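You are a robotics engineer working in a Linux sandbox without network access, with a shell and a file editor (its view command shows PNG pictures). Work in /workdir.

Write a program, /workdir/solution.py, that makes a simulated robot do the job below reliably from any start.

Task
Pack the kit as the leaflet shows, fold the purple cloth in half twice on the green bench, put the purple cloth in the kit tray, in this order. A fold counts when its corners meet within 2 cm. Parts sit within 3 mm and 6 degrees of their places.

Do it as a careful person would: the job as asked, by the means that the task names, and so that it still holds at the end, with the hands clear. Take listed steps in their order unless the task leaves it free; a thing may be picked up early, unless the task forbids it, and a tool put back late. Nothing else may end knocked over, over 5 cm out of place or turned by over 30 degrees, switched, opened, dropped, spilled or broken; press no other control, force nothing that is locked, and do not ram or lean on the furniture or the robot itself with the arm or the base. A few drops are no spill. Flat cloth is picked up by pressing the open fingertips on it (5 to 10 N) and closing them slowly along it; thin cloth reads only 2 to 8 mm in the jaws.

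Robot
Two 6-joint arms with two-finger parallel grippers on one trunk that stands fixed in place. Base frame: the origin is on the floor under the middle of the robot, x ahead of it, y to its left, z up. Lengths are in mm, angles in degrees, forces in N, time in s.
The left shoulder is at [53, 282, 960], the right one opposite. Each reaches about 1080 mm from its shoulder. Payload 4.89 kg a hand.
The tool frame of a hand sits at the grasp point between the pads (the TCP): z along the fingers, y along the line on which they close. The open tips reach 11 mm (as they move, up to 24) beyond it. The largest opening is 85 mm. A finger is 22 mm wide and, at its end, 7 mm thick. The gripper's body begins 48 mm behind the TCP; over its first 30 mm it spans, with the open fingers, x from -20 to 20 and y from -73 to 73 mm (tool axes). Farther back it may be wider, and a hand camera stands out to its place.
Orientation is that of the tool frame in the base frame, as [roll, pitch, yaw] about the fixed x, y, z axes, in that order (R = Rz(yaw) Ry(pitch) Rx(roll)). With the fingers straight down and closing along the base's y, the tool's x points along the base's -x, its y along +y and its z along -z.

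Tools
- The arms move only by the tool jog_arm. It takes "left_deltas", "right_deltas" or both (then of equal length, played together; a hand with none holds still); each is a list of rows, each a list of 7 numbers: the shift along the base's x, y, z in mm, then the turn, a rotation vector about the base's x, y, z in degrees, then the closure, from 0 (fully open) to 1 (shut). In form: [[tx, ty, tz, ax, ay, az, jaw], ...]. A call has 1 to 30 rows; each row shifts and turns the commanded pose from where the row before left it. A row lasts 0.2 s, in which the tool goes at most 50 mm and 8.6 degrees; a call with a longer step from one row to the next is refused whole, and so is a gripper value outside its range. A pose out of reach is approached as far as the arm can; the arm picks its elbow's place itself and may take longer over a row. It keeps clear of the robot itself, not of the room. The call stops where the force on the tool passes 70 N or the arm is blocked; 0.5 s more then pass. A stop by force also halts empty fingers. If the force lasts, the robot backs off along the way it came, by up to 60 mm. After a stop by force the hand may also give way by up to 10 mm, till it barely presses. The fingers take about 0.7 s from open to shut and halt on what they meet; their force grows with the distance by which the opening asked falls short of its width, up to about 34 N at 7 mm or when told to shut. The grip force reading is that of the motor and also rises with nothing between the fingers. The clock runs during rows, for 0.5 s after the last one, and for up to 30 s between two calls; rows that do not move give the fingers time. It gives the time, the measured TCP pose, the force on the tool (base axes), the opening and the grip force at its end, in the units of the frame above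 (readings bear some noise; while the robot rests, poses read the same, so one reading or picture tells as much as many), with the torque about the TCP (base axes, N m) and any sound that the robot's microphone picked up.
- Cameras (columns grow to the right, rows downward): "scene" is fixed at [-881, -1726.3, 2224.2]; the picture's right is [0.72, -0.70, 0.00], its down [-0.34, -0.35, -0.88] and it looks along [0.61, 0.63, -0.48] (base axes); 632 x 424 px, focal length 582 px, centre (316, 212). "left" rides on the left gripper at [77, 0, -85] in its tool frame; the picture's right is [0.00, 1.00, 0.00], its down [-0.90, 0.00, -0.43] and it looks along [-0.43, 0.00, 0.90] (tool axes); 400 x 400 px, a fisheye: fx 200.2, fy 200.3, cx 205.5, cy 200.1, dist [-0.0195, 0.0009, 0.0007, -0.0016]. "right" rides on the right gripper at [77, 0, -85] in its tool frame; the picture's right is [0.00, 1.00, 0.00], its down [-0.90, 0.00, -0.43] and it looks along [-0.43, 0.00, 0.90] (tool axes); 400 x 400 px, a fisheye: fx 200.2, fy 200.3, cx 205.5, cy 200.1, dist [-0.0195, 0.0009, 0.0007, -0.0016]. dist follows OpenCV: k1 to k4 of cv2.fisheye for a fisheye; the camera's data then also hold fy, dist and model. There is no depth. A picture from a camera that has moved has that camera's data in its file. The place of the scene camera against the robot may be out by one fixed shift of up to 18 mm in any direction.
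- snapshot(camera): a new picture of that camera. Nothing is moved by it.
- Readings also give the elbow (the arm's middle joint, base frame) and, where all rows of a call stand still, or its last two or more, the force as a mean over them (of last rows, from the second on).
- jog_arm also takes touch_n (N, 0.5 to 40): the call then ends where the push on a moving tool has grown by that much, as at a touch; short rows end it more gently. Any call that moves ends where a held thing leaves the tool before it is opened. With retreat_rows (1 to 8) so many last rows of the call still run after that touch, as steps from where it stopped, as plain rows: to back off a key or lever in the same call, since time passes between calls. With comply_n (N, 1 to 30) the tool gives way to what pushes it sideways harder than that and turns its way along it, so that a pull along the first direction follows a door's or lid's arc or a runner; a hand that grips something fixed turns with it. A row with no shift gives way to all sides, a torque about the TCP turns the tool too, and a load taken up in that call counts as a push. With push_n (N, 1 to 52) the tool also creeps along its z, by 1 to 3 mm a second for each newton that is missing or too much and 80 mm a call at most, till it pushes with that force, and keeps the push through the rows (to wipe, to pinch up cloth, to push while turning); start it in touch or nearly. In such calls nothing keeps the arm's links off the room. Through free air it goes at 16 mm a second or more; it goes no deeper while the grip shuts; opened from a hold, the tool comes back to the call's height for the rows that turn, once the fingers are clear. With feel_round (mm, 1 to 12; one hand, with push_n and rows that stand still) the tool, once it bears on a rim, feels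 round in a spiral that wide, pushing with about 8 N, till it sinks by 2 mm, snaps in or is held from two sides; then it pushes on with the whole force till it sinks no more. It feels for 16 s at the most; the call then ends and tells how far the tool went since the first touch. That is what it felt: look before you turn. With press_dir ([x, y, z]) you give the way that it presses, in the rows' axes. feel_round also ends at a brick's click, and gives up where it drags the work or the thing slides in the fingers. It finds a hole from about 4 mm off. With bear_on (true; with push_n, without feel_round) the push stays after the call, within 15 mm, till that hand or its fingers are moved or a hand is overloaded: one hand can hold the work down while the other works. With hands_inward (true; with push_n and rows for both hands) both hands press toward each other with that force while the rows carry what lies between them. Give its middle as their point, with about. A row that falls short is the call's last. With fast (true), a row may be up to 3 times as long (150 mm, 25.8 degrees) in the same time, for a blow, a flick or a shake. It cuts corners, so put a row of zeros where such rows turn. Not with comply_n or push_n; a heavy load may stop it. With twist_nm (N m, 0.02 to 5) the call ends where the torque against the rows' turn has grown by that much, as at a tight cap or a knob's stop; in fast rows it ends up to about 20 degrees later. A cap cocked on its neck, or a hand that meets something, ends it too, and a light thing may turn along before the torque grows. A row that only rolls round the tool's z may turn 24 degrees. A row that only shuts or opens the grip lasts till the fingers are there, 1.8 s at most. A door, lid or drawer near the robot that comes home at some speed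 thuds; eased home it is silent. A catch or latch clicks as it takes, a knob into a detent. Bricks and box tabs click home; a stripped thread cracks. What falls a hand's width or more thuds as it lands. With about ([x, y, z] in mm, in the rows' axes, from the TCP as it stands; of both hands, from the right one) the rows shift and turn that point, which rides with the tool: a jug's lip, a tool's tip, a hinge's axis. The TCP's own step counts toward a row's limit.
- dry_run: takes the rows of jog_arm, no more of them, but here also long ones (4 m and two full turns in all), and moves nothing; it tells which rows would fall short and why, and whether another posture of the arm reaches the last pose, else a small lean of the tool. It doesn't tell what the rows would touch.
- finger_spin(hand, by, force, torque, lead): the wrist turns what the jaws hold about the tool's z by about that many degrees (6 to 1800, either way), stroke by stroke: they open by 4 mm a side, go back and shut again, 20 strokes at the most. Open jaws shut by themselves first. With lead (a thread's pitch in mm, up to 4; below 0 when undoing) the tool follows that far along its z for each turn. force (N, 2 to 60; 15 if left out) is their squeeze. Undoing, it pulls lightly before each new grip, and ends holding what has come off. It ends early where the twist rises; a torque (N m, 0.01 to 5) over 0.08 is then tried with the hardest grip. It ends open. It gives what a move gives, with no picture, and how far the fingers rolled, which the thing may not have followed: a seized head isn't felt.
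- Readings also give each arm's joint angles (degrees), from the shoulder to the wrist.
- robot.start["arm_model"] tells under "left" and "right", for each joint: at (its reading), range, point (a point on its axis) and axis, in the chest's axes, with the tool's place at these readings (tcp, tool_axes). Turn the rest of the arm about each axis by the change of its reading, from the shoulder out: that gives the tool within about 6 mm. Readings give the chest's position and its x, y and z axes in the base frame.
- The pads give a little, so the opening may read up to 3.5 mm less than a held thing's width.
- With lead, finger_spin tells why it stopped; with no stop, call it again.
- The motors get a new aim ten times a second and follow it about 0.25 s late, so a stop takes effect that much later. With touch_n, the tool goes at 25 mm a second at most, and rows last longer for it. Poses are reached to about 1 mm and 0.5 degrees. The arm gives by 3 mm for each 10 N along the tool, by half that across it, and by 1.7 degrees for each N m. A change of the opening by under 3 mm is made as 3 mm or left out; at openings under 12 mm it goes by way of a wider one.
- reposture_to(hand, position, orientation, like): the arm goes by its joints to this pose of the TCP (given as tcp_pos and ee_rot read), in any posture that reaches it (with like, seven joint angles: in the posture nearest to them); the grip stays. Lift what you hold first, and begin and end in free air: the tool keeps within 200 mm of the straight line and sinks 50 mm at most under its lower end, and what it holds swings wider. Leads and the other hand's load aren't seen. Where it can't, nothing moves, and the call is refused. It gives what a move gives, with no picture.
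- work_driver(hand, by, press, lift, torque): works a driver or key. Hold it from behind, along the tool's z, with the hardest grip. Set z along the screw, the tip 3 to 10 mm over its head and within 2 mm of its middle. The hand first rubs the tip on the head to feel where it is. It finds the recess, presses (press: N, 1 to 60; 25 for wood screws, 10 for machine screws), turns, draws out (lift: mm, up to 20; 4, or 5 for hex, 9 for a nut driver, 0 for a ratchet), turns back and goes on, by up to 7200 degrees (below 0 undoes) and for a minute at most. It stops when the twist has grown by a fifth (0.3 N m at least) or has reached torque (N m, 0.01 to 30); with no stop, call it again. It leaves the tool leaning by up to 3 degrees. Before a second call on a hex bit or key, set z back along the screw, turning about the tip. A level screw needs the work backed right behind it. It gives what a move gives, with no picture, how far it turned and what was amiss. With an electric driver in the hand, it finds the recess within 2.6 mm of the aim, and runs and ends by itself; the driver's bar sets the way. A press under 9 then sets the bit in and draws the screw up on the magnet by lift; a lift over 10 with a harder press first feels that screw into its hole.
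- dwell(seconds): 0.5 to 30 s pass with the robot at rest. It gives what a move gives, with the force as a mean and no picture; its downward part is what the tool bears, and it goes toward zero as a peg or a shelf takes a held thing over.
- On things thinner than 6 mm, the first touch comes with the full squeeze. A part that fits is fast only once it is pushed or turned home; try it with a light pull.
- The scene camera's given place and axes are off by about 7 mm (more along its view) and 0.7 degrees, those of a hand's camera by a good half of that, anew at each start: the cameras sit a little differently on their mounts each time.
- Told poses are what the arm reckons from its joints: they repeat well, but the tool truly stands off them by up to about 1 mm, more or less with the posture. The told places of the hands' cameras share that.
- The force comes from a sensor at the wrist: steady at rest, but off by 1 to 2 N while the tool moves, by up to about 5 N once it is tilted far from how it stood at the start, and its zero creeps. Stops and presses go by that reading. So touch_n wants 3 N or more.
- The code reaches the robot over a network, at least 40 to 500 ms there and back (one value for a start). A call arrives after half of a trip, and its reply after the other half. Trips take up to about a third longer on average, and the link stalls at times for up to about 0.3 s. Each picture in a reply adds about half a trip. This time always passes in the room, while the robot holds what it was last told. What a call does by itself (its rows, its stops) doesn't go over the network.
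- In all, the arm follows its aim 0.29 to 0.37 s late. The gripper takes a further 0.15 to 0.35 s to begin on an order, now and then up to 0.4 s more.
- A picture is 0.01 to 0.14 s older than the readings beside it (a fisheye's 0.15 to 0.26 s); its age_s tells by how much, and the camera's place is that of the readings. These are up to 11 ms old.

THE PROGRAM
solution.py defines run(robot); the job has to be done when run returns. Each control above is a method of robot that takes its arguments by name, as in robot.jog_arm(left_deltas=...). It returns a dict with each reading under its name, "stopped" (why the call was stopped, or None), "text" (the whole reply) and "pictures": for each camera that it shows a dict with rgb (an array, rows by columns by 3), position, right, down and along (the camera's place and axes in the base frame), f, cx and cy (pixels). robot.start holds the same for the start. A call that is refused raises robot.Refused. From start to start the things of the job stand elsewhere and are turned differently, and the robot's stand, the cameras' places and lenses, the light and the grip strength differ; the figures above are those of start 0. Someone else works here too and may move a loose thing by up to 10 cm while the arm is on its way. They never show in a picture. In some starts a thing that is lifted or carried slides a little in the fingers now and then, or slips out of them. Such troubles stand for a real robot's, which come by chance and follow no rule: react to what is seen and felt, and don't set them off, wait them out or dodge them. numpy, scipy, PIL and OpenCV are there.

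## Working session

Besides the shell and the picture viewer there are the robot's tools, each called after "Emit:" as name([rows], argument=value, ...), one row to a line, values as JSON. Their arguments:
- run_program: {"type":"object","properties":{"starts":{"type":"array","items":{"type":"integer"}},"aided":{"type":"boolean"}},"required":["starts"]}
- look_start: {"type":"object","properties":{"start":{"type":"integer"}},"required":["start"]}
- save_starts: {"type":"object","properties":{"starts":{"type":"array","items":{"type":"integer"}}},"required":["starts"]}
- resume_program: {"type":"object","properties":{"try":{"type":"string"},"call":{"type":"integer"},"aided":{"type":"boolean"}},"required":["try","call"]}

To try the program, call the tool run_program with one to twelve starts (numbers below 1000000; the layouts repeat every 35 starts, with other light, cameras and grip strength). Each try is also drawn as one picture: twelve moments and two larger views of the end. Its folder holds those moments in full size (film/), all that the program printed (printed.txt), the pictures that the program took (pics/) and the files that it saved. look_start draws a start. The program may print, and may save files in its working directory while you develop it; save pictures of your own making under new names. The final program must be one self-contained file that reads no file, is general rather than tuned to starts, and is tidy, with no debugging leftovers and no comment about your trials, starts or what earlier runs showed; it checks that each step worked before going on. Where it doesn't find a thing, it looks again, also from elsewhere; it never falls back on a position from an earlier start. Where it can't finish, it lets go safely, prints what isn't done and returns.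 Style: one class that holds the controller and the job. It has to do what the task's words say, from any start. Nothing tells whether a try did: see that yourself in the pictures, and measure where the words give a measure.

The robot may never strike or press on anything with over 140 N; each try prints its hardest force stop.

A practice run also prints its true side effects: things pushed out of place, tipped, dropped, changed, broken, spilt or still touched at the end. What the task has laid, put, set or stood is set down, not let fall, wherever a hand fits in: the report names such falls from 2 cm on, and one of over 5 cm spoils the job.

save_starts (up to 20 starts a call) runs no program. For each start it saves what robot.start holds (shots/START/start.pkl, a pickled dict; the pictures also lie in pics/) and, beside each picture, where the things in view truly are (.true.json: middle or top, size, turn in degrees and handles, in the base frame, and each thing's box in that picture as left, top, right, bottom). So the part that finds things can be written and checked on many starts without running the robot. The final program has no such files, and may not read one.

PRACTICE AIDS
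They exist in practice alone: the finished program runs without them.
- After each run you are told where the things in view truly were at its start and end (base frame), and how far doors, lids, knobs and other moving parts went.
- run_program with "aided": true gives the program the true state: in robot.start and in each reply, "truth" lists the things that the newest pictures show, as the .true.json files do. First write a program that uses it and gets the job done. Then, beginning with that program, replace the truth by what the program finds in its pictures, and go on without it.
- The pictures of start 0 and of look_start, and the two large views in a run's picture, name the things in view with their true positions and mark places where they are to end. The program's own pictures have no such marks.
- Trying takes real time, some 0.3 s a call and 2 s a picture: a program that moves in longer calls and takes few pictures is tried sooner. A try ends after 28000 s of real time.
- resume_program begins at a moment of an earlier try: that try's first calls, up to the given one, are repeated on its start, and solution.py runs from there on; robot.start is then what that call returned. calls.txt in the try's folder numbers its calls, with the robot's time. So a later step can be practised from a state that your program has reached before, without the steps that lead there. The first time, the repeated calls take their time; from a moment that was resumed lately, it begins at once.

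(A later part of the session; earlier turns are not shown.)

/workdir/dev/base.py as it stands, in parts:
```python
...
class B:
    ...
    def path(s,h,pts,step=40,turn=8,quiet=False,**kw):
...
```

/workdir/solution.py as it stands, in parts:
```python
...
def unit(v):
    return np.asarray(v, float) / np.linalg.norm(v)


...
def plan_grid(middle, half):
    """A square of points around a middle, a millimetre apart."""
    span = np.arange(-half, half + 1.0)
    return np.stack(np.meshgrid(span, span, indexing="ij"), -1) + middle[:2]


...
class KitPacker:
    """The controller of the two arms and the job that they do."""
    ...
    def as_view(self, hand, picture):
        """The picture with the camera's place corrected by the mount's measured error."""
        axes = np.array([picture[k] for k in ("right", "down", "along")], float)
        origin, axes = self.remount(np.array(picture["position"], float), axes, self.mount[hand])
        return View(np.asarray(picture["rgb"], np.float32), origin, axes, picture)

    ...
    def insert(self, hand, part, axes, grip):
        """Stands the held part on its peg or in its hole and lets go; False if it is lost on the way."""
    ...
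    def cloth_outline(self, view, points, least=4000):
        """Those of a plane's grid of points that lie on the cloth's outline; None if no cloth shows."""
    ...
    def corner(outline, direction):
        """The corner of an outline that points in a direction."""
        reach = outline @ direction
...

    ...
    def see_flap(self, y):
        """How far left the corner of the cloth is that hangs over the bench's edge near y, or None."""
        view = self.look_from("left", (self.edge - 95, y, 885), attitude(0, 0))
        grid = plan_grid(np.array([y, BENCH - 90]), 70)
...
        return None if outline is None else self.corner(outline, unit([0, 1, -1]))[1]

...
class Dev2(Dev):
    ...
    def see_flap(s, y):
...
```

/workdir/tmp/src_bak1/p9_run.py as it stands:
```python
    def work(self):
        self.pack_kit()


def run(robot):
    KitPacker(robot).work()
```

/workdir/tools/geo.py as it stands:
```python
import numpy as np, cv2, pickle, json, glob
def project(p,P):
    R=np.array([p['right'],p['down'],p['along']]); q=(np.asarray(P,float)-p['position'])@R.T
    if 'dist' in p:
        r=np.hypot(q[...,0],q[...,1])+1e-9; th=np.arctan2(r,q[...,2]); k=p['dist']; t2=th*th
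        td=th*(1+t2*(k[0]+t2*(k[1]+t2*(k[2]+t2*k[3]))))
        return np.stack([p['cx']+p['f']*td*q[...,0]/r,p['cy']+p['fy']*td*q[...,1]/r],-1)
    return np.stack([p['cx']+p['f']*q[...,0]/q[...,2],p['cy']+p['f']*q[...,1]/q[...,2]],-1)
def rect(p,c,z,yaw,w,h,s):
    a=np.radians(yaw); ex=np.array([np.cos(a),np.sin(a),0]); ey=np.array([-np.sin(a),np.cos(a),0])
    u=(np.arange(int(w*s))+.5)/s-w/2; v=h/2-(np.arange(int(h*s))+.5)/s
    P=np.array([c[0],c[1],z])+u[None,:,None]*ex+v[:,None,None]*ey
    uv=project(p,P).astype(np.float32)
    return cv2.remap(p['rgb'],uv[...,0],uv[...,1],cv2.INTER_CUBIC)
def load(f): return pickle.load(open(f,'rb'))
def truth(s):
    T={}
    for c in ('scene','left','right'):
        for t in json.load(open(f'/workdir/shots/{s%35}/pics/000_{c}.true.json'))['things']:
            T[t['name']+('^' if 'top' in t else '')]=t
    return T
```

```bash
cd /workdir; cat src/p5_kit.py src/p6_cloth_see.py
```

```text
    # ------------------------------------------------------------------ packing the kit

    def park(self, hand):
        self.rise(hand, CARRY + 30)
        self.go(hand, *PARKED[hand], 85)

    def rise(self, hand, level):
        here = self.pose(hand)[0]
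        return here[2] >= level or self.go(hand, at(here, level), step=30)

    def spot_part(self, view, part, radius):
        """The middle of a part's top if it shows within some distance of where it should be."""
        for xy, colour in self.find_tops(view, part.kind, part.foot, part.xy, radius + 20):
            seen = Part(part.kind, colour, xy)
            known = min((other for other in self.parts if other.kind == part.kind),
                        key=lambda other: self.colour_gap(seen, other))
            if known is part and np.linalg.norm(xy - part.xy) < radius:
                return xy
        return None

    def take(self, hand, part, axes, grip):
        """Closes the fingers on a standing part and lifts it; False if it is not there."""
        def tcp(above=0.0):
            return at(part.xy, part.top + above) - axes @ grip

        opening = 2 * (part.radius + JAW_PLAY)
        self.rise(hand, CARRY + 30)
        self.go(hand, at(tcp(), CARRY + 35), axes, opening + 20)
        xy = self.spot_part(self.look(hand), part, 12)
        if xy is None:
            return False
        part.xy = xy
        self.go(hand, tcp(28), axes, opening, rows=3)
        xy = self.spot_part(self.look(hand), part, 5)
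        if xy is None:
            return False
        part.xy = xy
        self.go(hand, tcp(28), axes)
        if not self.go(hand, tcp(), axes, step=5, touch_n=6):
            self.rise(hand, CARRY + 30)
            return False
        self.settle(hand, tcp(), axes)
        self.go(hand, gap=0)
        if abs(self.reading[hand + "_finger_gap"] - 2 * part.radius) > 4:
            self.go(hand, gap=opening)
            self.rise(hand, CARRY + 30)
            return False
        return self.go(hand, tcp(CARRY - part.foot), step=25)

    def holds(self, hand, part):
        return self.reading[hand + "_finger_gap"] > 2 * part.radius - 6

    def insert(self, hand, part, axes, grip):
        """Stands the held part on its peg or in its hole and lets go; False if it is lost on the way."""
        seat = KINDS[part.kind]["seat"]
        behind = heading(bearing(axes[:, 2]))
        for distance in (85, 120, 60):
            self.go(hand, at(self.slot_place("tube", part.slot) - distance * behind, CARRY + part.height)
                    - axes @ grip, axes, step=35)
            view = self.look(hand)
            if not self.holds(hand, part):
                return False
            if self.track_tray(view, self.slot_place(part.kind, part.slot)):
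                break
            self.find_tray(hand)
        else:
            raise Failure("the rack is not to be made out")
        here, turned = self.pose(hand)
        top = here + turned @ grip
        xy = self.fit_circle(view, part.kind, top, top[2])
        self.dbg = None if xy is None else (xy - top[:2]).round(1)
        if xy is not None:
            grip = turned.T @ (at(xy, top[2]) - here)

        def tcp(foot):
            return at(self.slot_place(part.kind, part.slot), foot + part.height) - axes @ grip

        entry = (PEG_TOP if part.kind == "spool" else RACK_TOP) + 5
        self.play({hand: (tcp(CARRY), axes, None)}, {hand: (tcp(entry), axes, None)}, step=20)
        self.settle(hand, tcp(entry), axes)
        self.go(hand, tcp(seat - 3), axes, step=3, touch_n=5)
        self.note("down", hand, self.pose(hand)[0] - tcp(seat))
        if self.pose(hand)[0][2] > tcp(seat + 4)[2] and self.holds(hand, part):
            self.go(hand, rows=10, push_n=8, press_dir=[0, 0, -1], feel_round=4)
            self.note("felt", hand, self.pose(hand)[0] - tcp(seat))
        self.release(hand, part)
        return True

    def release(self, hand, part):
        self.go(hand, gap=2 * (part.radius + JAW_PLAY))
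        self.go(hand, self.pose(hand)[0] + 55 * UP, step=20)

    def is_seated(self, hand, part):
        """Checks by sight that the part stands in its slot, and notes that."""
        placed = Part(part.kind, part.colour, self.slot_place(part.kind, part.slot), KINDS[part.kind]["seat"])
        xy = self.fit_circle(self.look(hand), part.kind, placed.xy, placed.top)
        self.note("seated", hand, None if xy is None else self.tray_axes @ (xy - placed.xy))
        if xy is not None and np.linalg.norm(xy - placed.xy) < 3.5:
            part.xy, part.foot, part.seated = placed.xy, placed.foot, True
        return part.seated

    def use(self, hand):
        """Gets the other hand out of the way."""
        if hand != self.busy:
            self.park(self.busy)
            self.busy = hand

    def hand_over(self, part):
        """Stands a part in the tray's empty compartment, where the other hand can take it over."""
        for u, v in ((-40, -40), (0, -50), (-40, -70), (30, -60), (-70, -60)):
            there = Part(part.kind, part.colour, self.on_tray(u, v), TRAY_FLOOR, part.slot)
            plan = self.plan_transfer("right", part, there.xy, there.foot)
            if plan and self.plan_packing("left", there):
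                take, put, grip = plan
                self.use("right")
                if not self.take("right", part, take, grip):
                    return False
                self.go("right", at(there.xy, CARRY + part.height) - put @ grip, put, step=35)
                self.go("right", at(there.xy, there.top + 12) - put @ grip, put, step=20)
                held = self.holds("right", part)
                self.go("right", at(there.xy, there.top - 3) - put @ grip, put, step=3, touch_n=5)
                self.release("right", part)
                part.xy, part.foot = there.xy, there.foot
                return held
        raise Failure(f"no hand can bring a {part.kind} to its place")

    def plan_packing(self, hand, part):
        return self.plan_transfer(hand, part, self.slot_place(part.kind, part.slot), KINDS[part.kind]["seat"])

    def pack_part(self, part):
        for _ in range(6):
            hand, plan = next(((hand, plan) for hand in ("right", "left") if (plan := self.plan_packing(hand, part))),
                              (None, None))
            if plan is None:
                if self.hand_over(part):
                    continue
            else:
                take, put, grip = plan
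                self.use(hand)
                if (self.take(hand, part, take, grip) and self.insert(hand, part, put, grip)
                        and self.is_seated(hand, part)):
                    return
            self.use("right")
            self.go("right", gap=85)
            self.find_again(part)
        raise Failure(f"a {part.kind} does not go into its place")

    def pack_kit(self):
        self.calibrate("left")
        self.play({"left": (*PARKED["left"], None), "right": ([700, -220, 1000], attitude(-70, 0), None)},
                  {"right": ([720, -100, 980], attitude(50, 25, 180), None)})
        self.calibrate("right")
        self.read_leaflet(self.find_parts())
        for kind in KINDS:
            for part in sorted((part for part in self.parts if part.kind == kind),
                               key=lambda part: -self.slot_place(kind, part.slot)[1]):
                self.pack_part(part)
        self.use("left")

    # ------------------------------------------------------------------ seeing the cloth

    def cloth_outline(self, view, points, least=4000):
        """Those of a plane's grid of points that lie on the cloth's outline; None if no cloth shows."""
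        image = self.sample(view, points)
        tint = chroma(image)
        purple = (tint.sum(-1) > 0.6) & (tint[..., 1] > tint[..., 0]) & (tint[..., 0] > 0)
        labels = ndimage.label(cv2.morphologyEx(purple.astype(np.uint8), cv2.MORPH_CLOSE, disc(6)))[0]
        body = labels == np.bincount(labels[purple], minlength=2)[1:].argmax() + 1
        if body.sum() < least:
            return None
        bench = (tint[..., 0] < -0.15) & (tint[..., 1] > -0.45)
        blue = image[..., 2] - image[..., 1] * (np.exp(np.median(tint[bench, 1])) if bench.sum() > 200 else 0.85)
        hem = (cv2.dilate(body.astype(np.uint8), disc(9)) > 0) & (blue > 0.45 * np.median(blue[body & purple]))
        whole = cv2.morphologyEx((body | hem).astype(np.uint8), cv2.MORPH_CLOSE, disc(3))
        outline = max(cv2.findContours(whole, cv2.RETR_EXTERNAL, cv2.CHAIN_APPROX_NONE)[0], key=cv2.contourArea)
        return points[outline[:, 0, 1], outline[:, 0, 0]]

    @staticmethod
    def corner(outline, direction):
        """The corner of an outline that points in a direction."""
        reach = outline @ direction
        return np.average(outline, 0, np.exp(reach - reach.max())) + 4.0 * direction

    def cloth_corners(self, view, middle, half, z=CLOTH_TOP):
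        """The corners of the lying cloth: near left, near right, far right, far left; or None."""
        outline = self.cloth_outline(view, at(plan_grid(middle, half), z))
        if outline is None or np.abs(outline[:, :2] - middle[:2]).max() > half - 2:
            return None
        yaw = (cv2.minAreaRect(outline[:, :2].astype(np.float32))[2] + 45) % 90 - 45
        return np.array([self.corner(outline[:, :2], way) for way in heading(yaw + np.array([135, 225, 315, 45]))])

    def see_cloth(self, near=None, height=215):
        """The corners of the cloth on the bench, seen from right above its middle."""
        places = [] if near is None else [at(near, BENCH + height)]
        places += [(820, 400, 1060), (740, 300, 1080), (780, 540, 1080), (880, 330, 1040)]
        for place in places:
            self.go("left", gap=85)
            view = self.look_from("left", place, attitude(0, 0))
            corners = self.cloth_corners(view, view.origin, 330)
            if corners is not None and np.linalg.norm(corners.mean(0) - view.origin[:2]) > 45:
                view = self.look_from("left", at(corners.mean(0), BENCH + height), attitude(0, 0))
                corners = self.cloth_corners(view, view.origin, 260)
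            if corners is not None:
                return corners
        raise Failure("the cloth is not to be seen")

    def find_edge(self, y):
        """Finds how far ahead the bench's near edge is, from right above it."""
        x = 615.0
        for shift in (0, 60, -60, 120):
            view = self.look_from("left", (x, y + shift, 960), attitude(0, 0))
            image, grid = self.plan_view(view, BENCH, view.origin, 130)
            green = chroma(image).sum(-1) < -0.2
            green &= chroma(image)[..., 0] < -0.12
            if green.mean() < 0.05:
                x += 60
                continue
            level = image[..., 1] - image[..., 0]
            top = ndimage.binary_opening(level > 0.4 * np.median(level[green]), np.ones((7, 1)))
            starts = grid[top.argmax(0), 0, 0][top.any(0)]
            x = float(np.percentile(starts, 30))
            if abs(x - view.origin[0]) < 40 and np.mean(np.abs(starts - x) < 4) > 0.35:
                self.edge = x - EDGE_BAND
                return
        raise Failure("the bench's edge is not to be seen")

    def see_flap(self, y):
        """How far left the corner of the cloth is that hangs over the bench's edge near y, or None."""
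        view = self.look_from("left", (self.edge - 95, y, 885), attitude(0, 0))
        grid = plan_grid(np.array([y, BENCH - 90]), 70)
        outline = self.cloth_outline(view, np.insert(grid, 0, self.edge - 4, -1), 1200)
        return None if outline is None else self.corner(outline, unit([0, 1, -1]))[1]

    def see_corner(self, view, near, way):
        """The corner of the lying cloth that should be near a point and point along a bearing, or None."""
        outline = self.cloth_outline(view, at(plan_grid(near, 40), CLOTH_TOP), 300)
        corner = None if outline is None else self.corner(outline[:, :2], heading(way))
        return corner if corner is not None and np.abs(corner - near).max() < 30 else None
```

```bash
cd /workdir; cat src/p7_cloth.py src/p9_run.py src/dbg.py
```

```text
    # ------------------------------------------------------------------ handling the cloth

    @staticmethod
    def tips_at(point, axes, gap=None):
        """A hand's part of a leg that puts the middle of its shut fingertips at a point."""
        return np.asarray(point, float) - FINGER_TIP * axes[:, 2], axes, gap

    def lowest_tip_at(self, point, axes, gap=None):
        """As tips_at, but for the lower edge of the fingertips of a leaning hand."""
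        return self.tips_at(point + 11 * np.clip(axes[2, 0] / 0.2, -1, 1) * axes[:, 0], axes, gap)

    def press(self, spots, gap, force, level):
        """Sets open fingertips down on the cloth; spots maps hands to (xy, axes)."""
        self.play(*({hand: self.lowest_tip_at(at(xy, z), axes, gap) for hand, (xy, axes) in spots.items()}
                    for z in (level + 45, level)), step=40)
        for _ in range(3):
            self.play({**dict.fromkeys(spots, (None, None, None)), "rows": 10}, push_n=force, press_dir=DOWNWARD)
            if all(self.reading[hand + "_contact_force"][2] > force - 4 for hand in spots):
                break

    def pinch(self, spots, gap, level, rows):
        """Pinches the cloth up off the bench, and tells whether each hand has some of it."""
        self.press(spots, gap, 8, level)
        self.play({**dict.fromkeys(spots, (None, None, 0)), "rows": rows}, push_n=8, press_dir=DOWNWARD)
        self.play({**{hand: (self.pose(hand)[0] + 4 * UP, None, None) for hand in spots}, "rows": 3}, {"rows": 2})
        return self.has_cloth(*spots)

    def has_cloth(self, *hands):
        return all(0.7 < self.reading[hand + "_finger_gap"] < 15 for hand in hands)

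    def unpinch(self, hands, gap):
        """Lets a pinched fold go and smooths it out."""
        self.play({**dict.fromkeys(hands, (None, None, None)), "rows": 6}, push_n=6, press_dir=DOWNWARD)
        self.play({**dict.fromkeys(hands, (None, None, gap)), "rows": 8}, push_n=6, press_dir=DOWNWARD)
        self.play({hand: (self.pose(hand)[0] + 70 * UP, None, None) for hand in hands}, step=20)

    def slide(self, start, yaw, path, end_yaw, level=CLOTH_TOP):
        """Presses the left fingertips on the cloth and slides it along a path, turning it on the way."""
        self.go("left", at(start, 850), attitude(yaw, 0), 80)
        self.press({"left": (start, attitude(yaw, 0))}, 80, 7, level)
        z = self.pose("left")[0][2]
        yaws = np.linspace(yaw, end_yaw, len(path) + 1)[1:]
        self.play(*({"left": (at(xy, z), attitude(way, 0), None)} for xy, way in zip(path, yaws)),
                  step=12, twist=3.5, push_n=7, press_dir=DOWNWARD)
        self.go("left", at(self.pose("left")[0], 800), step=40)

    def tray_wall(self):
        """How far to the left the tray reaches."""
        return self.on_tray(*(TRAY_HALF * [[1, 1], [1, -1], [-1, 1], [-1, -1]]).T)[:, 1].max()

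    def first_fold_legs(self, spots, ahead):
        """The way of the pinched middle of the cloth: up till both halves hang, then down toward the robot."""
        across = np.cross(UP, at(ahead, 0))
        return [{hand: self.lowest_tip_at(at(xy + forward * ahead, BENCH + up), turn(across, -pitch) @ axes)
                 for hand, (xy, axes) in spots.items()}
                for forward, up, pitch in ((0, 20, 0), (10, 60, 8), (40, 145, 20), (40, 118, 20), (-20, 96, 30),
                                           (-85, 32, 45), (-105, 10, 45))]

    def plan_first_fold(self):
        """Where the cloth's middle is to lie, and how the right hand leans to get to it over the tray."""
        best, shape = (-np.inf, None), self.hand_shape(32)
        for aside in range(0, 90, 8):
            middle = np.array([self.edge + CLOTH / 2 + 5, self.tray_wall() + CLOTH / 2 + 14 + aside])
            for lean in range(10, 50, 2):
                spot = middle - [0, CLOTH / 2 - 14], attitude(90, lean, 180)
                poses = [self.lowest_tip_at(at(spot[0] + [ahead, 0], BENCH), spot[1]) for ahead in (0, 20)]
                poses += [leg["right"] for leg in self.first_fold_legs({"right": spot}, heading(0))]
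                if all(self.in_reach("right", position, axes) for position, axes, _ in poses):
                    room = min(self.clearance(None, middle, position + shape @ axes.T) for position, axes, _ in poses)
                    worth = min(room, 10) - 0.02 * aside - 0.05 * lean
                    if worth > best[0]:
                        best = (worth, (middle, lean))
        if best[1] is None:
            raise Failure("the tray leaves no room to fold the cloth within reach")
        return best[1]

    def lay_out(self, middle, near):
        """Slides the open cloth till it lies square to the bench around a point; gives its corners."""
        for _ in range(4):
            corners = self.see_cloth(near)
            yaw = bearing(corners[0] + corners[3] - corners[1] - corners[2]) - 90
            if np.abs(np.linalg.norm(corners - np.roll(corners, 1, 0), axis=1) - CLOTH).max() > 25:
                raise Failure("the cloth does not lie open")
            if np.linalg.norm(corners.mean(0) - middle) < 9 and abs(yaw) < 4:
                return corners
            self.slide(corners.mean(0) - 60 * heading(yaw), yaw, [middle - [60, 0]], 0, BENCH - 3)
            near = middle
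        raise Failure("the cloth does not slide to its place")

    def fold_once(self, near):
        """Pinches the cloth at both ends of its middle line, lifts it and lays it down doubled."""
        middle, lean = self.plan_first_fold()
        for _ in range(3):
            corners = self.lay_out(middle, near)
            yaw = bearing(corners[0] + corners[3] - corners[1] - corners[2]) - 90
            ahead, left = heading(yaw), heading(yaw + 90)
            spots = {"left": (corners[[0, 3]].mean(0) - 16 * left + 6 * ahead, attitude(yaw - 90, 8)),
                     "right": (corners[[1, 2]].mean(0) + 12 * left - 1.5 * ahead, attitude(yaw + 90, lean, 180))}
            over = {hand: self.lowest_tip_at(at(xy, BENCH + 130), axes, 32) for hand, (xy, axes) in spots.items()}
            self.play({"left": (at(middle + [-20, 150], 920), attitude(-45, 0), None),
                       "right": ([640, 0, 970], attitude(60, lean, 180), None)}, over)
            if self.pinch(spots, 32, BENCH + 5, 6):
                legs = self.first_fold_legs(spots, ahead)
                self.play(legs[0], step=15)
                if self.halves_match(spots, corners, ahead):
                    break
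            self.unpinch(HANDS, 32)
            self.park("right")
            near = middle
        else:
            raise Failure("the cloth cannot be pinched up")
        self.play(*legs[1:3], step=15)
        held = self.has_cloth(*HANDS)
        self.play(*legs[3:], step=12)
        self.play({**dict.fromkeys(HANDS, (None, None, 16)), "rows": 2})
        self.play(*({hand: (self.pose(hand)[0] + at(-back * ahead, up), None, None) for hand in HANDS}
                    for back, up in ((25, 6), (40, 60), (40, 130))), step=15)
        self.park("right")
        strip = self.see_cloth(middle - [40, 0])
        sides = np.linalg.norm(strip - np.roll(strip, 1, 0), axis=1)
        if not held or np.abs(sides - CLOTH * np.array([0.5, 1, 0.5, 1])).max() > 25:
            raise Failure("the first fold has not come out right")
        return strip

    def halves_match(self, spots, corners, ahead):
        return True

    def hang_over_edge(self, strip):
        """Turns the doubled cloth end on to the robot and slides that end over the bench's edge.

        Gives the lower left corner of the flap that hangs there and the far left corner on the bench.
        """
        x, wall = self.edge + CLOTH / 2 + 4, self.tray_wall()
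        y = min(wall + 150, np.sqrt(1040 ** 2 - (self.edge + 120) ** 2) - 372)
        yaw = bearing(strip[3] - strip[2]) - 90
        self.slide(strip[2:].mean(0) - 64 * heading(yaw), yaw - 90, [(x, wall + 160), (x, wall + 150), (x, y)], 0)
        strip = self.see_cloth((x, y))
        yaw = bearing(strip[3] - strip[0])
        start = strip[0] + (OVERHANG + 28) * heading(yaw) - 68 * heading(yaw + 90)
        self.slide(start, yaw, [(self.edge + 25, y)], 0)
        view = self.look_from("left", (self.edge + 130, y + 30, 955), attitude(0, 0))
        far = self.see_corner(view, np.array([self.edge + CLOTH - OVERHANG, y + CLOTH / 4]), 45)
        flap = self.see_flap(y + CLOTH / 4)
        if far is None or flap is None or abs(far[0] - self.edge - CLOTH + OVERHANG) > 12:
            raise Failure("the cloth does not hang over the bench's edge as it should")
        return flap, far

    @staticmethod
    def sideways(hand, inward, lean, roll):
        """Tool axes for a hand that points at the cloth from its own side, mirrored for the other hand."""
        return attitude(-SIDE[hand] * inward, lean, ROLL[hand] + SIDE[hand] * roll)

    def take_flap(self, ys, z):
        """Closes both hands on the hanging flap by its faces, each from its own side."""
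        gaps = {"left": 48, "right": 66}

        def leg(back, out, shut=False):
            poses = {}
            for hand in HANDS:
                axes = self.sideways(hand, 52, 80, 14)
                point = np.array([self.edge + 36.4 - 0.633 * gaps[hand], ys[hand] + SIDE[hand] * out, z])
                poses[hand] = self.tips_at(point - back * axes[:, 2], axes, 0 if shut else gaps[hand])
            return poses

        self.play(*({"right": ([560, -50, 950], attitude(60, 20, roll), None)} for roll in (-60, 60)),
                  {"left": ([self.edge - 40, ys["left"] + 120, 850], self.sideways("left", 52, 35, 0), gaps["left"]),
                   "right": ([self.edge - 60, ys["right"] - 160, 860], self.sideways("right", 52, 40, 45), gaps["right"])},
                  leg(70, 14), step=30)
        for _ in range(3):
            self.play(leg(25, 12), step=30)
            self.play(leg(-3, 0), step=10, touch_n=8)
            self.reading = self.robot.dwell(seconds=0.5)
            self.play({**leg(0, 0, shut=True), "rows": 6}, {"rows": 3})
            if self.has_cloth(*HANDS):
                return
            self.play({**leg(0, 0), "rows": 5})
            z += 5
        raise Failure("the hanging end of the cloth cannot be taken")

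    def fold_twice(self, strip):
        """Takes the doubled cloth by its near end and turns that over onto the far end."""
        flap, far = self.hang_over_edge(strip)
        ys = {"left": flap - 26, "right": flap - 106}
        z = BENCH - max(52, CLOTH - 12 - (far[0] - self.edge))
        self.take_flap(ys, z)
        lowest = {"left": 0, "right": BENCH + (46 if ys["right"] - self.tray_wall() < 90 else 21)}

        def leg(x, level, roll, share, slack):
            return {hand: self.tips_at(
                [x, ys[hand] - SIDE[hand] * slack, max(level, lowest[hand] * (share > 0.5))],
                self.sideways(hand, 52 + share * {"left": 23, "right": 6}[hand], 80 - 32 * min(1, 1.3 * share),
                              min(roll, {"left": 255, "right": 260}[hand]))) for hand in HANDS}

        crease = far[0] - CLOTH / 2 - 2
        self.play(leg(self.edge - 22, z + 6, 34, 0, 3.6), leg(self.edge - 30, BENCH - 5, 90, 0.1, 12),
                  leg(self.edge - 22, BENCH + 35, 135, 0.2, 12), leg(self.edge + 15, BENCH + 75, 165, 0.35, 12),
                  leg(crease, BENCH + 98, 185, 0.5, 12), step=12)
        seen = self.see_corner(self.look("left"), far - [8, 0], 45)       # the far end gives a little
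        far = far - [8, 0] if seen is None else seen
        shift = far[1] - 28 - ys["left"]
        ys = {hand: y + shift for hand, y in ys.items()}
        self.play(leg(crease + 65, BENCH + 65, 215, 0.8, 9.6), leg(far[0] - 25, BENCH + 32, 270, 1, 4.8),
                  leg(far[0] - 17, BENCH + 14, 270, 1, 2), step=10)
        self.play({**dict.fromkeys(HANDS, (None, None, 14)), "rows": 3})
        self.play(*({hand: (self.pose(hand)[0] + [10, SIDE[hand] * out, up], None, None) for hand in HANDS}
                    for out, up in ((24, 6), (44, 60))), step=8)
        self.play({"left": ([self.edge + 100, ys["left"] + 20, 880], self.sideways("left", 30, 20, 100), None),
                   "right": ([600, -50, 950], attitude(60, 20, -90), None)})
        square = self.see_cloth(far - CLOTH / 4, 190)
        if np.abs(np.linalg.norm(square - np.roll(square, 1, 0), axis=1) - CLOTH / 2).max() > 28:
            raise Failure("the second fold has not come out right")
        return square

    def fold_cloth(self):
        near = self.see_cloth().mean(0)
        self.find_edge(near[1])
        self.square = self.fold_twice(self.fold_once(near))

    def stow_cloth(self):
        """Pinches the folded cloth across its four loose corners, so that they stay together,
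        and lays it into the tray's compartment."""
        self.find_tray("left")
        square = self.square
        out = unit(square[3] - square.mean(0))
        spot, axes = square[3] - 34 * out, attitude(bearing(out), 0)
        self.go("left", at(spot, 870), axes, 85)
        if not self.pinch({"left": (spot, axes)}, 85, BENCH + 8, 12):
            raise Failure("the folded cloth cannot be pinched up")
        self.play(*({"left": self.lowest_tip_at(at(spot - back * out, BENCH + up), axes)}
                    for back, up in ((15, 50), (90, 180), (90, 250))), step=14)
        yaw = bearing(self.tray_axes[0]) % 180 - 90
        out, axes = heading(yaw + 45), attitude(yaw + 45, 0)
        spot = self.on_tray(0, COMPARTMENT_V) - 3 * heading(yaw) - 15 * heading(yaw + 90) + 64 * out
        self.play({"left": self.lowest_tip_at(at(spot - 95 * out, BENCH + 250), axes), "right": ([600, -250, 950], None, None)},
                  step=25)
        self.play(*({"left": self.lowest_tip_at(at(spot - back * out, TRAY_FLOOR + up), axes)}
                    for back, up in ((95, 161), (92, 120), (46, 86), (-5, 26), (0, 7))), step=10)
        self.go("left", gap=30, rows=6)
        self.go("left", self.pose("left")[0] + 60 * UP, step=20)
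        view = self.look_from("left", at(self.on_tray(0, COMPARTMENT_V), 950), attitude(0, 0))

    # ------------------------------------------------------------------ the job

    def let_go(self):
        """Sets down what a hand may hold, opens the hands and lifts them clear."""
        for hand in HANDS:
            here = self.pose(hand)[0]
            if self.gap[hand] < 1 and self.reading[hand + "_finger_gap"] > 0.7 and here[2] > BENCH + 30:
                self.go(hand, at(here, BENCH + 30), step=5, touch_n=5)
            self.go(hand, gap=max(self.gap[hand], 45))
            if self.edge is not None and here[2] < BENCH:
                self.go(hand, self.pose(hand)[0] - 90 * self.pose(hand)[1][:, 2], step=20)
            self.rise(hand, CARRY + 80)

    def work(self):
        steps = {"packing the kit": self.pack_kit, "folding the cloth": self.fold_cloth,
                 "putting the cloth in the tray": self.stow_cloth}
        for number, step in enumerate(steps.values()):
            try:
                step()
            except (Failure, self.robot.Refused) as trouble:
                print(f"Not done: {', '.join(list(steps)[number:])} ({trouble}).")
                self.let_go()
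                return
        print("The kit is packed, and the folded cloth lies in the tray.")


def run(robot):
    KitPacker(robot).work()


import pickle, traceback
class Spy:
    def __init__(s, robot): s.r = robot; s.start = robot.start; s.Refused = robot.Refused; s.truth = {}; s.n = 0; s.calls = 0; s.take(robot.start)
    def take(s, r):
        for t in r.get('truth') or []:
            s.truth[t['name'] + ('^' if 'top' in t else '')] = t
    def __getattr__(s, k):
        f = getattr(s.r, k)
        def g(**kw):
            r = f(**kw); s.take(r); s.last = r; s.calls += 1
            if r.get('stopped') and 'as much as was asked' not in r['stopped']: print(f' #{s.calls} STOP', r['stopped'][11:60], end=' ')
            if any('reach' in x for x in r): print(f'   #{s.calls} REACH')
            if k == 'jog_arm':
                for x in r:
                    if 'sound' in x or 'heard' in x or 'microph' in x: print(f'   #{s.calls}', x, str(r[x])[:80])
            return r
        return g
class Dev(KitPacker):
    def look(s, hand):
        v = super().look(hand); r = s.robot; r.n += 1
        import sys
        fr = sys._getframe(1); fr = fr.f_back if fr.f_code.co_name == 'look_from' else fr
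        d = dict(v.lens); d.update(cam=hand, tag=fr.f_code.co_name, truth=r.last.get('truth'), mount=s.mount[hand], call=r.calls,
                                   read={k: x for k, x in s.reading.items() if k not in ('pictures', 'truth', 'text', 'arm_model')})
        pickle.dump(d, open(f'v{r.n:03d}_{hand}_{d["tag"]}.pkl', 'wb'))
        return v
    def note(s, tag, hand, v):
        if v is None or tag == 'felt' or np.abs(v).max() > 2.5 or (tag == 'down' and (s.dbg is None or np.abs(s.dbg).max() > 1.5)):
            print(tag, None if v is None else np.round(v, 1).tolist(), *([s.dbg, s.reading[hand + '_finger_gap']] if tag == 'down' else []), end=' ')
    def calibrate(s, hand):
        super().calibrate(hand); t = s.robot.truth.get('kit tray')
        print('cal', t and (s.tray_middle - t['centre'][:2]).round(1), end=' ')
    def pack_part(s, part):
        print(f'{part.kind[0]}{part.slot}#{s.robot.calls}', end=' '); super().pack_part(part)
    def find_again(s, part):
        print('AGAIN', s.robot.n, end=' '); super().find_again(part); print(part.xy.round(), end=' ')
def run(robot):
    d = Dev(Spy(robot))
    try: d.work()
    except Exception: print(traceback.format_exc()[-700:])
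def I(v): return None if v is None else np.round(v).astype(int).tolist()
def spread(C): return int(round(np.linalg.norm(C[:, None] - C, axis=-1).max()))
class Dev2(Dev):
    def C(s):
        t = s.robot.truth.get('purple cloth'); return None if t is None else np.array(t['own_corners'])
    def stow_cloth(s):
        super().stow_cloth(); s.prc('f3')
    def prc(s, tag):
        C = s.C()
        if C is not None: M = C - C.mean(0); print('\n ', tag, spread(C), 'x', I(M[:, 0]), 'y', I(M[:, 1]), 'z', I(C[:, 2] - 741), end=' ')
    def find_edge(s, y):
        super().find_edge(y); t = s.robot.truth.get('green bench^'); print('edge', t and round(s.edge - t['top'][0] + 283, 1), end=' ')
    def plan_first_fold(s):
        r = super().plan_first_fold(); print('plan', round(r[0][1] - s.tray_wall()), r[1], end=' '); return r
    def lay_out(s, m, n):
        c = super().lay_out(m, n); C = s.C(); print('flat', C is not None and I((c - C[:, :2]).mean(0)), end=' '); return c
    def halves_match(s, spots, corners, ahead):
        if SAVE: s.look('left'); s.look('right')
        return super().halves_match(spots, corners, ahead)
    def fold_once(s, near):
        c = super().fold_once(near); C = s.C()
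        if C is not None: print('\n  f1', I((C[0] - C[3])[:2]), I((C[1] - C[2])[:2]), end=' ')
        return c
    def see_flap(s, y):
        c = super().see_flap(y); C = s.C(); print('flap', c is not None and C is not None and round(c - C[[0, 3], 1].mean(), 1), end=' '); return c
    def see_corner(s, view, near, way):
        c = super().see_corner(view, near, way); C = s.C(); print('far', c is not None and C is not None and I(c - C[1:3, :2].mean(0)), end=' '); return c
    def fold_twice(s, strip):
        c = super().fold_twice(strip); s.prc('f2'); C = s.C(); print('seen', C is not None and I(c[3] - C[:, :2].mean(0)), end=''); return c
    def cloth_only(s):
        s.calibrate('left')
        s.play({"left": ([600, 520, 1030], attitude(0, 0), None), "right": ([700, -220, 1000], attitude(-70, 0), None)}, {"right": ([600, -150, 960], attitude(50, 20, 180), None)})
        s.leaflet_foot = 980; s.fold_cloth(); s.stow_cloth()
SAVE = True; MODE = 'work'
def run(robot):
    d = Dev2(Spy(robot))
    try: getattr(d, MODE)()
    except Exception: print(traceback.format_exc()[-500:])
```

```bash
cd /workdir; ls runs | tail -15; cat tools/va.py tools/vb.py; ls runs/*051*start31* | head -80; cat runs/*051*start31*/printed.txt
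```

```text
050_start19
050_start25
050_start3
050_start31
050_start6
051_start1
051_start12
051_start13
051_start14
051_start19
051_start2
051_start31
051_start7
051_start8
051_start9
import sys,glob; sys.path[:0]=['/workdir/tools']
from geo import *; from mont import mont
# va.py dir cols scale [tags] : all pictures of a try
ims=[];labs=[]
for f in sorted(glob.glob(f'/workdir/runs/{sys.argv[1]}/v*.pkl')):
    if sys.argv[4:] and not any(t in f for t in sys.argv[4:]): continue
    p=load(f); im=p['rgb']
    if p['cam']=='scene':
        c=project(p,[680,330,780]).astype(int); im=cv2.resize(im[c[1]-45:c[1]+45,c[0]-45:c[0]+45],(400,400),interpolation=cv2.INTER_CUBIC)
    ims.append(im); labs.append(f.split('/')[-1][1:-4])
mont(ims,'/workdir/tmp/a.png',int(sys.argv[2]),float(sys.argv[3]),labels=labs)
import sys,glob; sys.path[:0]=['/workdir/tools']
from geo import *; from mont import mont
# vb.py size cols run_start,... [tags]: zoom on the cloth in every picture, corners marked
ims=[];labs=[]; h=int(sys.argv[1])//2
for s in sys.argv[3].split(','):
    for f in sorted(glob.glob(f'/workdir/runs/{s}/v*.pkl')):
        if sys.argv[4:] and not any(t in f.split('/')[-1] for t in sys.argv[4:]): continue
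        p=load(f); t=[t for t in p['truth'] or [] if t['name']=='purple cloth']; labs.append(s[:3]+s[9:]+' '+f.split('/')[-1][5:-4])
        if not t: ims.append(cv2.resize(p['rgb'],(240,240))); continue
        C=np.array(t[0]['own_corners']); uv=project(p,C); c=project(p,np.array(t[0]['centre']))*.7+uv.mean(0)*.3
        k=np.clip(200*h/np.linalg.norm(np.array(t[0]['centre'])-p['position']),30,200); k=120/k
        M=np.array([[k,0,120-c[0]*k],[0,k,120-c[1]*k]]); im=cv2.warpAffine(p['rgb'],M,(240,240),flags=cv2.INTER_CUBIC)
        for q,col in zip(uv,((255,0,0),(0,255,0),(0,255,255),(255,255,0))): cv2.circle(im,tuple(int(v) for v in M@[*q,1]),2,col,-1)
        ims.append(np.ascontiguousarray(im[::-1,::-1]) if p['cam']=='right' else im)
mont(ims,'/workdir/tmp/a.png',int(sys.argv[2]),1,labels=labs)
calls.txt
film
film.png
pics
printed.txt
solution.py
v001_left_find_tray.pkl
v002_left_calibrate.pkl
v003_left_calibrate.pkl
v004_left_calibrate.pkl
v005_right_find_tray.pkl
v006_right_calibrate.pkl
v007_right_find_tray.pkl
v008_right_calibrate.pkl
v009_right_calibrate.pkl
v010_right_calibrate.pkl
v011_right_survey.pkl
v012_right_survey.pkl
v013_right_survey.pkl
v014_right_read_leaflet.pkl
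v015_right_take.pkl
v016_right_take.pkl
v017_right_insert.pkl
v018_right_is_seated.pkl
v019_right_take.pkl
v020_right_take.pkl
v021_right_insert.pkl
v022_right_is_seated.pkl
v023_right_take.pkl
v024_right_take.pkl
v025_right_insert.pkl
v026_right_is_seated.pkl
v027_right_take.pkl
v028_right_take.pkl
v029_right_insert.pkl
v030_right_is_seated.pkl
v031_right_take.pkl
v032_right_take.pkl
v033_right_insert.pkl
v034_right_is_seated.pkl
v035_right_take.pkl
v036_right_take.pkl
v037_right_insert.pkl
v038_right_is_seated.pkl
v039_right_take.pkl
v040_right_take.pkl
v041_right_insert.pkl
v042_right_is_seated.pkl
v043_right_take.pkl
v044_right_take.pkl
v045_right_insert.pkl
v046_right_is_seated.pkl
v047_right_take.pkl
v048_right_take.pkl
v049_right_insert.pkl
v050_right_is_seated.pkl
v051_right_take.pkl
v052_right_take.pkl
v053_right_insert.pkl
v054_right_is_seated.pkl
v055_left_see_cloth.pkl
v056_left_find_edge.pkl
v057_left_see_cloth.pkl
v058_left_see_cloth.pkl
v059_left_see_cloth.pkl
v060_left_see_cloth.pkl
cal [0.7 0.1] cal [ 0.5 -0.7] s4#43 s3#69 down [-0.1, -0.1, 31.3] [ 1.1 -1. ] 33.3 felt [0.3, 0.0, 1.2] s2#95 s1#120 s0#145 t4#170 down [-0.7, 0.2, 17.6] [-1.1 -0.1] 23.7 felt [-1.0, -0.0, -0.4] t3#196 down [-0.2, 0.4, 0.1] None 23.7 t2#222 down [-0.0, -0.6, 0.2] None 23.7 t1#244 t0#269 edge 1.2 plan 145 44  #311 STOP row 2 (left hand): the held thing left the tool;  flat [1, 1] flat [1, 0] flat [1, 0] Not done: folding the cloth, putting the cloth in the tray (the cloth cannot be pinched up).
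```

```bash
cd /workdir; sed -n 305,345p runs/051_start31/calls.txt | cut -c1-260; cat tools/geo.py; cat tools/mont.py
```

```text
305 437.0 s dwell
306 437.1 s snapshot
307 439.4 s jog_arm
308 440.9 s jog_arm
309 444.4 s jog_arm
310 445.9 s jog_arm
311 446.9 s jog_arm
312 447.9 s jog_arm
313 449.2 s jog_arm
314 451.6 s jog_arm
315 452.7 s dwell
316 452.8 s snapshot
317 457.0 s jog_arm
318 459.6 s jog_arm
319 462.3 s jog_arm
320 470.9 s jog_arm
321 473.3 s jog_arm
322 475.2 s jog_arm
323 478.3 s jog_arm
324 479.9 s jog_arm
325 480.8 s jog_arm
326 484.4 s jog_arm
327 486.1 s jog_arm
328 490.1 s jog_arm
329 491.2 s dwell
330 491.3 s snapshot
331 495.6 s jog_arm
332 498.5 s jog_arm
333 501.2 s jog_arm
334 505.8 s jog_arm
335 507.5 s jog_arm
336 509.4 s jog_arm
337 512.6 s jog_arm
338 514.1 s jog_arm
339 515.1 s jog_arm
340 518.7 s jog_arm
341 520.5 s jog_arm
342 523.6 s jog_arm
343 524.7 s dwell
344 524.8 s snapshot
345 528.7 s jog_arm
import numpy as np, cv2, pickle, json, glob
def project(p,P):
    R=np.array([p['right'],p['down'],p['along']]); q=(np.asarray(P,float)-p['position'])@R.T
    if 'dist' in p:
        r=np.hypot(q[...,0],q[...,1])+1e-9; th=np.arctan2(r,q[...,2]); k=p['dist']; t2=th*th
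        td=th*(1+t2*(k[0]+t2*(k[1]+t2*(k[2]+t2*k[3]))))
        return np.stack([p['cx']+p['f']*td*q[...,0]/r,p['cy']+p['fy']*td*q[...,1]/r],-1)
    return np.stack([p['cx']+p['f']*q[...,0]/q[...,2],p['cy']+p['f']*q[...,1]/q[...,2]],-1)
def rect(p,c,z,yaw,w,h,s):
    a=np.radians(yaw); ex=np.array([np.cos(a),np.sin(a),0]); ey=np.array([-np.sin(a),np.cos(a),0])
    u=(np.arange(int(w*s))+.5)/s-w/2; v=h/2-(np.arange(int(h*s))+.5)/s
    P=np.array([c[0],c[1],z])+u[None,:,None]*ex+v[:,None,None]*ey
    uv=project(p,P).astype(np.float32)
    return cv2.remap(p['rgb'],uv[...,0],uv[...,1],cv2.INTER_CUBIC)
def load(f): return pickle.load(open(f,'rb'))
def truth(s):
    T={}
    for c in ('scene','left','right'):
        for t in json.load(open(f'/workdir/shots/{s%35}/pics/000_{c}.true.json'))['things']:
            T[t['name']+('^' if 'top' in t else '')]=t
    return T
import sys
from PIL import Image, ImageDraw
def mont(files,out,cols,scale=1,crop=None,labels=None):
    ims=[Image.open(f).convert('RGB') if isinstance(f,str) else Image.fromarray(f) for f in files]
    if crop: ims=[i.crop(crop) for i in ims]
    if scale!=1: ims=[i.resize((int(i.width*scale),int(i.height*scale)),Image.BICUBIC) for i in ims]
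    w=max(i.width for i in ims);h=max(i.height for i in ims)
    rows=(len(ims)+cols-1)//cols
    M=Image.new('RGB',(w*cols,h*rows))
    for k,i in enumerate(ims):
        lab=labels[k] if labels else (files[k][-32:] if isinstance(files[k],str) else str(k))
        d=ImageDraw.Draw(i); d.text((3,3),str(lab),fill=(255,255,0))
        M.paste(i,(k%cols*w,k//cols*h))
    M.save(out)
if __name__=='__main__':
    mont(sys.argv[4:],sys.argv[1],int(sys.argv[2]),float(sys.argv[3]))
```

View /workdir/runs/051_start31/film.png

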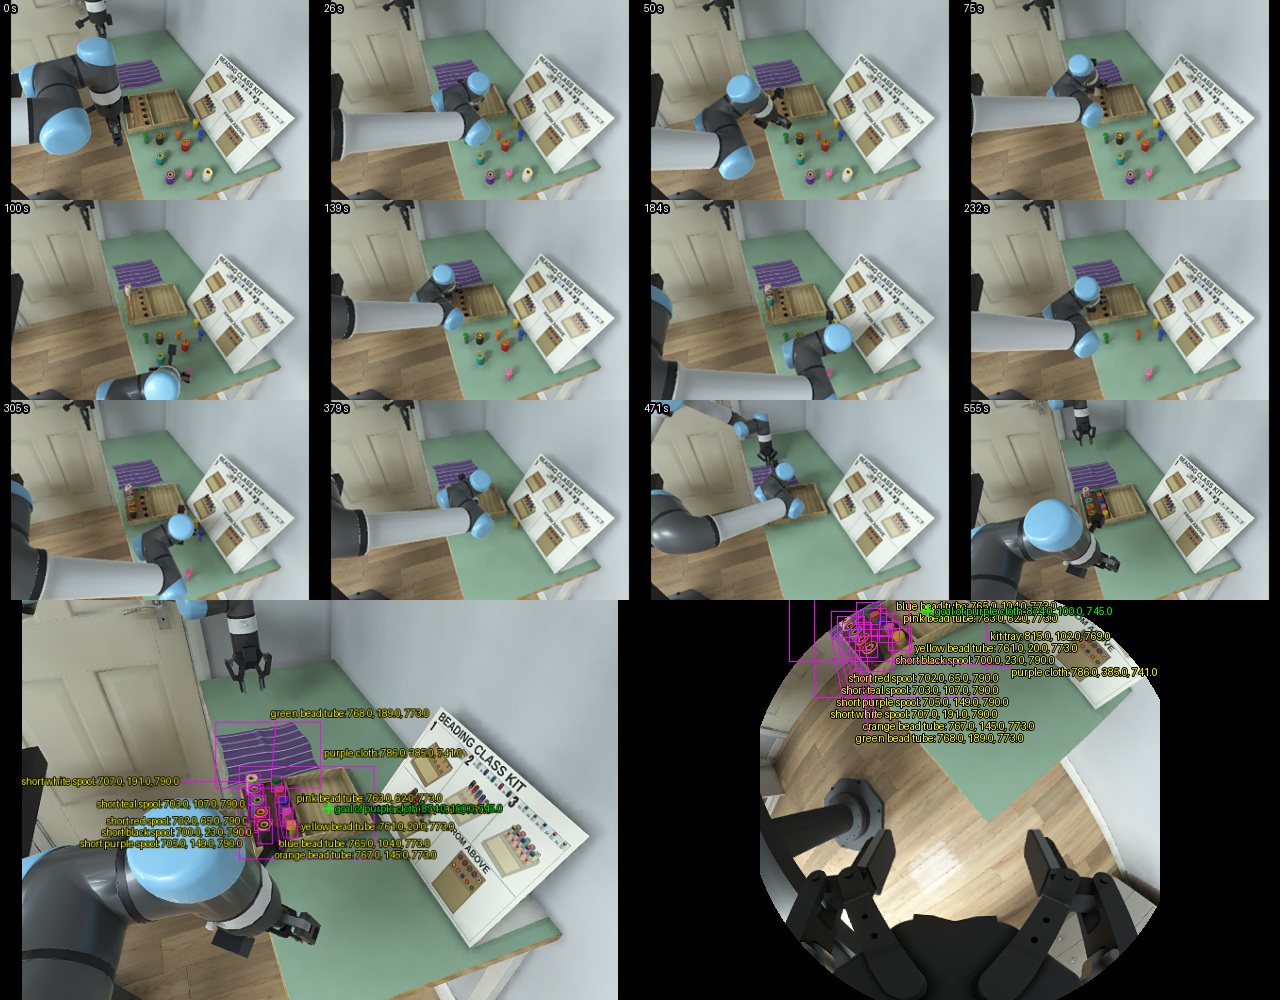

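```bash
cd /workdir; cat > tools/off2.py <<'E'
import sys,glob; sys.path[:0]=['/workdir/tools','/workdir']
from geo import *
import solution as S
class R: start={}
def packer(): return S.KitPacker(R)
def view(k,p):
    k.mount[p['cam']]=p['mount']; return k.as_view(p['cam'],p)
def T(p): return {t['name']+('^' if 'top' in t else ''):t for t in p['truth'] or []}
E
cat > tmp/t1.py <<'E'
import sys; sys.path[:0]=['/workdir/tools']
from off2 import *
for f in sorted(glob.glob('runs/05[01]*/v*see_flap.pkl')):
    p=load(f); k=packer(); v=view(k,p); t=T(p)
    C=np.array(t['purple cloth']['own_corners']); E=round(v.origin[0]+95); k.edge=v.origin[0]+95
    y=v.origin[1]
    grid = S.plan_grid(np.array([y, S.BENCH - 90]), 70)
    o=k.cloth_outline(v, np.insert(grid, 0, k.edge - 4, -1), 100)
    print(f[5:17],E,round(y),(C[[0,3]]-[E,y,0]).round().tolist(), None if o is None else (len(o),o[:,2].min(),(k.corner(o,S.unit([0,1,-1]))-[E,y,0]).round(1)))
E
python tmp/t1.py; cat runs/051_start{2,7,8,9,14}/printed.txt | cut -c1-700
```

```text
050_start0/v 606 444 [[-5.0, 5.0, 675.0], [-14.0, -4.0, 682.0]] (200, np.float64(683.0), array([-3.600e+00,  6.000e-01,  6.832e+02]))
050_start12/ 658 391 [[-11.0, 1.0, 675.0], [-16.0, -9.0, 681.0]] (194, np.float64(677.0), array([ -3.8,  -4.5, 677.8]))
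050_start14/ 603 398 [[-6.0, 0.0, 675.0], [-12.0, -9.0, 682.0]] (198, np.float64(680.0), array([ -3.6,  -3.4, 679.2]))
050_start19/ 605 440 [[-9.0, 6.0, 675.0], [-14.0, -1.0, 688.0]] (202, np.float64(686.0), array([ -4.3,   2.3, 690.2]))
050_start25/ 653 374 [[-3.0, 4.0, 674.0], [-13.0, -3.0, 685.0]] (195, np.float64(689.0), array([ -3.6,   0.8, 688.4]))
050_start3/v 597 437 [[-5.0, 5.0, 676.0], [-6.0, -3.0, 685.0]] (171, np.float64(701.0), array([ -3.7,   0.9, 699.5]))
050_start31/ 652 389 [[-8.0, 4.0, 675.0], [-11.0, -5.0, 685.0]] (175, np.float64(695.0), array([ -4.3,  -1.4, 695. ]))
050_start6/v 655 387 [[-3.0, 10.0, 674.0], [-14.0, 1.0, 680.0]] (209, np.float64(683.0), array([ -4.4,   6.2, 682.5]))
051_start13/ 591 445 [[2.0, -1.0, 669.0], [-6.0, -8.0, 677.0]] (192, np.float64(688.0), array([ -3.8,  -2. , 692.8]))
051_start14/ 593 400 [[5.0, 4.0, 670.0], [-6.0, -5.0, 679.0]] (168, np.float64(696.0), array([-3.900e+00, -6.000e-01,  6.957e+02]))
051_start2/v 591 435 [[6.0, 10.0, 671.0], [-2.0, 3.0, 679.0]] (170, np.float64(706.0), array([ -3.7,   5. , 704.8]))
051_start7/v 645 388 [[-2.0, 2.0, 669.0], [-6.0, -7.0, 679.0]] (173, np.float64(693.0), array([ -4.3,  -4.1, 691.5]))
051_start8/v 585 397 [[13.0, 0.0, 672.0], [4.0, -8.0, 681.0]] None
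051_start9/v 588 435 [[6.0, -0.0, 670.0], [0.0, -7.0, 679.0]] (132, np.float64(706.0), array([ -3.9,  -4. , 704.7]))
cal [-0.1 -0.4] cal [ 0.5 -0.6] s0#40 s1#66 s2#91 s3#113 AGAIN 27 [ 753. -215.] s4#151 t0#176 down [0.2, 0.4, 0.2] [ 0.8 -2. ] 23.7 t1#201 t2#226 t3#251 t4#277 edge 0.6 plan 153 22 flat [0, 0] 
  f1 [2, 6] [3, 3]  #344 STOP row 2 (left hand): the held thing left the tool;  far [0, 1] flap False Not done: folding the cloth, putting the cloth in the tray (the cloth does not hang over the bench's edge as it should).
cal [ 0.3 -0.9] cal [-0.2 -0.4] s0#43 s1#69 s2#94 s3#119 s4#144 t0#169 down [-0.3, 0.2, 17.2] [-1.4 -0.1] 23.9 felt [-1.0, -0.0, -0.2] t1#192 t2#218 t3#244 t4#269 edge -0.0 plan 145 22  #314 STOP row 2 (left hand): the held thing left the tool;  flat [1, 0] 
  f1 [5, 8] [9, 5] far [0, 4] flap False Not done: folding the cloth, putting the cloth in the tray (the cloth does not hang over the bench's edge as it should).
cal [-0.6  0.2] cal [-0.2 -0.7] s0#46 s1#72 s2#97 s3#122 s4#147 down [0.1, 0.2, 30.7] [0.2 0.1] 33.6 felt [-0.9, -0.2, -0.3] t0#173 t1#198 t2#223 t3#248 t4#273 edge 0.6 plan 145 10  #315 STOP row 2 (left hand): the held thing left the tool;  flat [0, 0] 
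  f1 [3, 7] [4, 3]  #344 STOP row 2 (left hand): the held thing left the tool;   #354 STOP row 2 (left hand): the held thing left the tool;  far [0, 1] flap False Not done: folding the cloth, putting the cloth in the tray (the cloth does not hang over the bench's edge as it should).
cal [-0.7  0.2] cal [0.2 0.5] s0#40 s1#66 s2#91 s3#116 s4#141 t0#166 t1#191 t2#216 t3#241 t4#267 edge -0.3 plan 145 18 flat [-1, 0] 
  f1 [2, 7] [4, 5] far [-1, 2] flap False Not done: folding the cloth, putting the cloth in the tray (the cloth does not hang over the bench's edge as it should).
cal [-0.6 -0.2] cal [0.6 0.3] s0#37 s1#63 s2#88 s3#113 s4#138 t0#163 t1#188 down [0.2, -0.4, 0.9] [0.6 1.8] 23.7 t2#213 down [0.4, 0.6, -0.2] None 24.0 t3#238 t4#263 edge -0.4 plan 145 10  #308 STOP row 2 (left hand): the held thing left the tool;  flat [1, 1] 
  f1 [4, 6] [2, 4]  #337 STOP row 2 (left hand): the held thing left the tool;   #347 STOP row 2 (left hand): the held thing left the tool;  far [1, 0] flap False Not done: folding the cloth, putting the cloth in the tray (the cloth does not hang over the bench's edge as it should).
```

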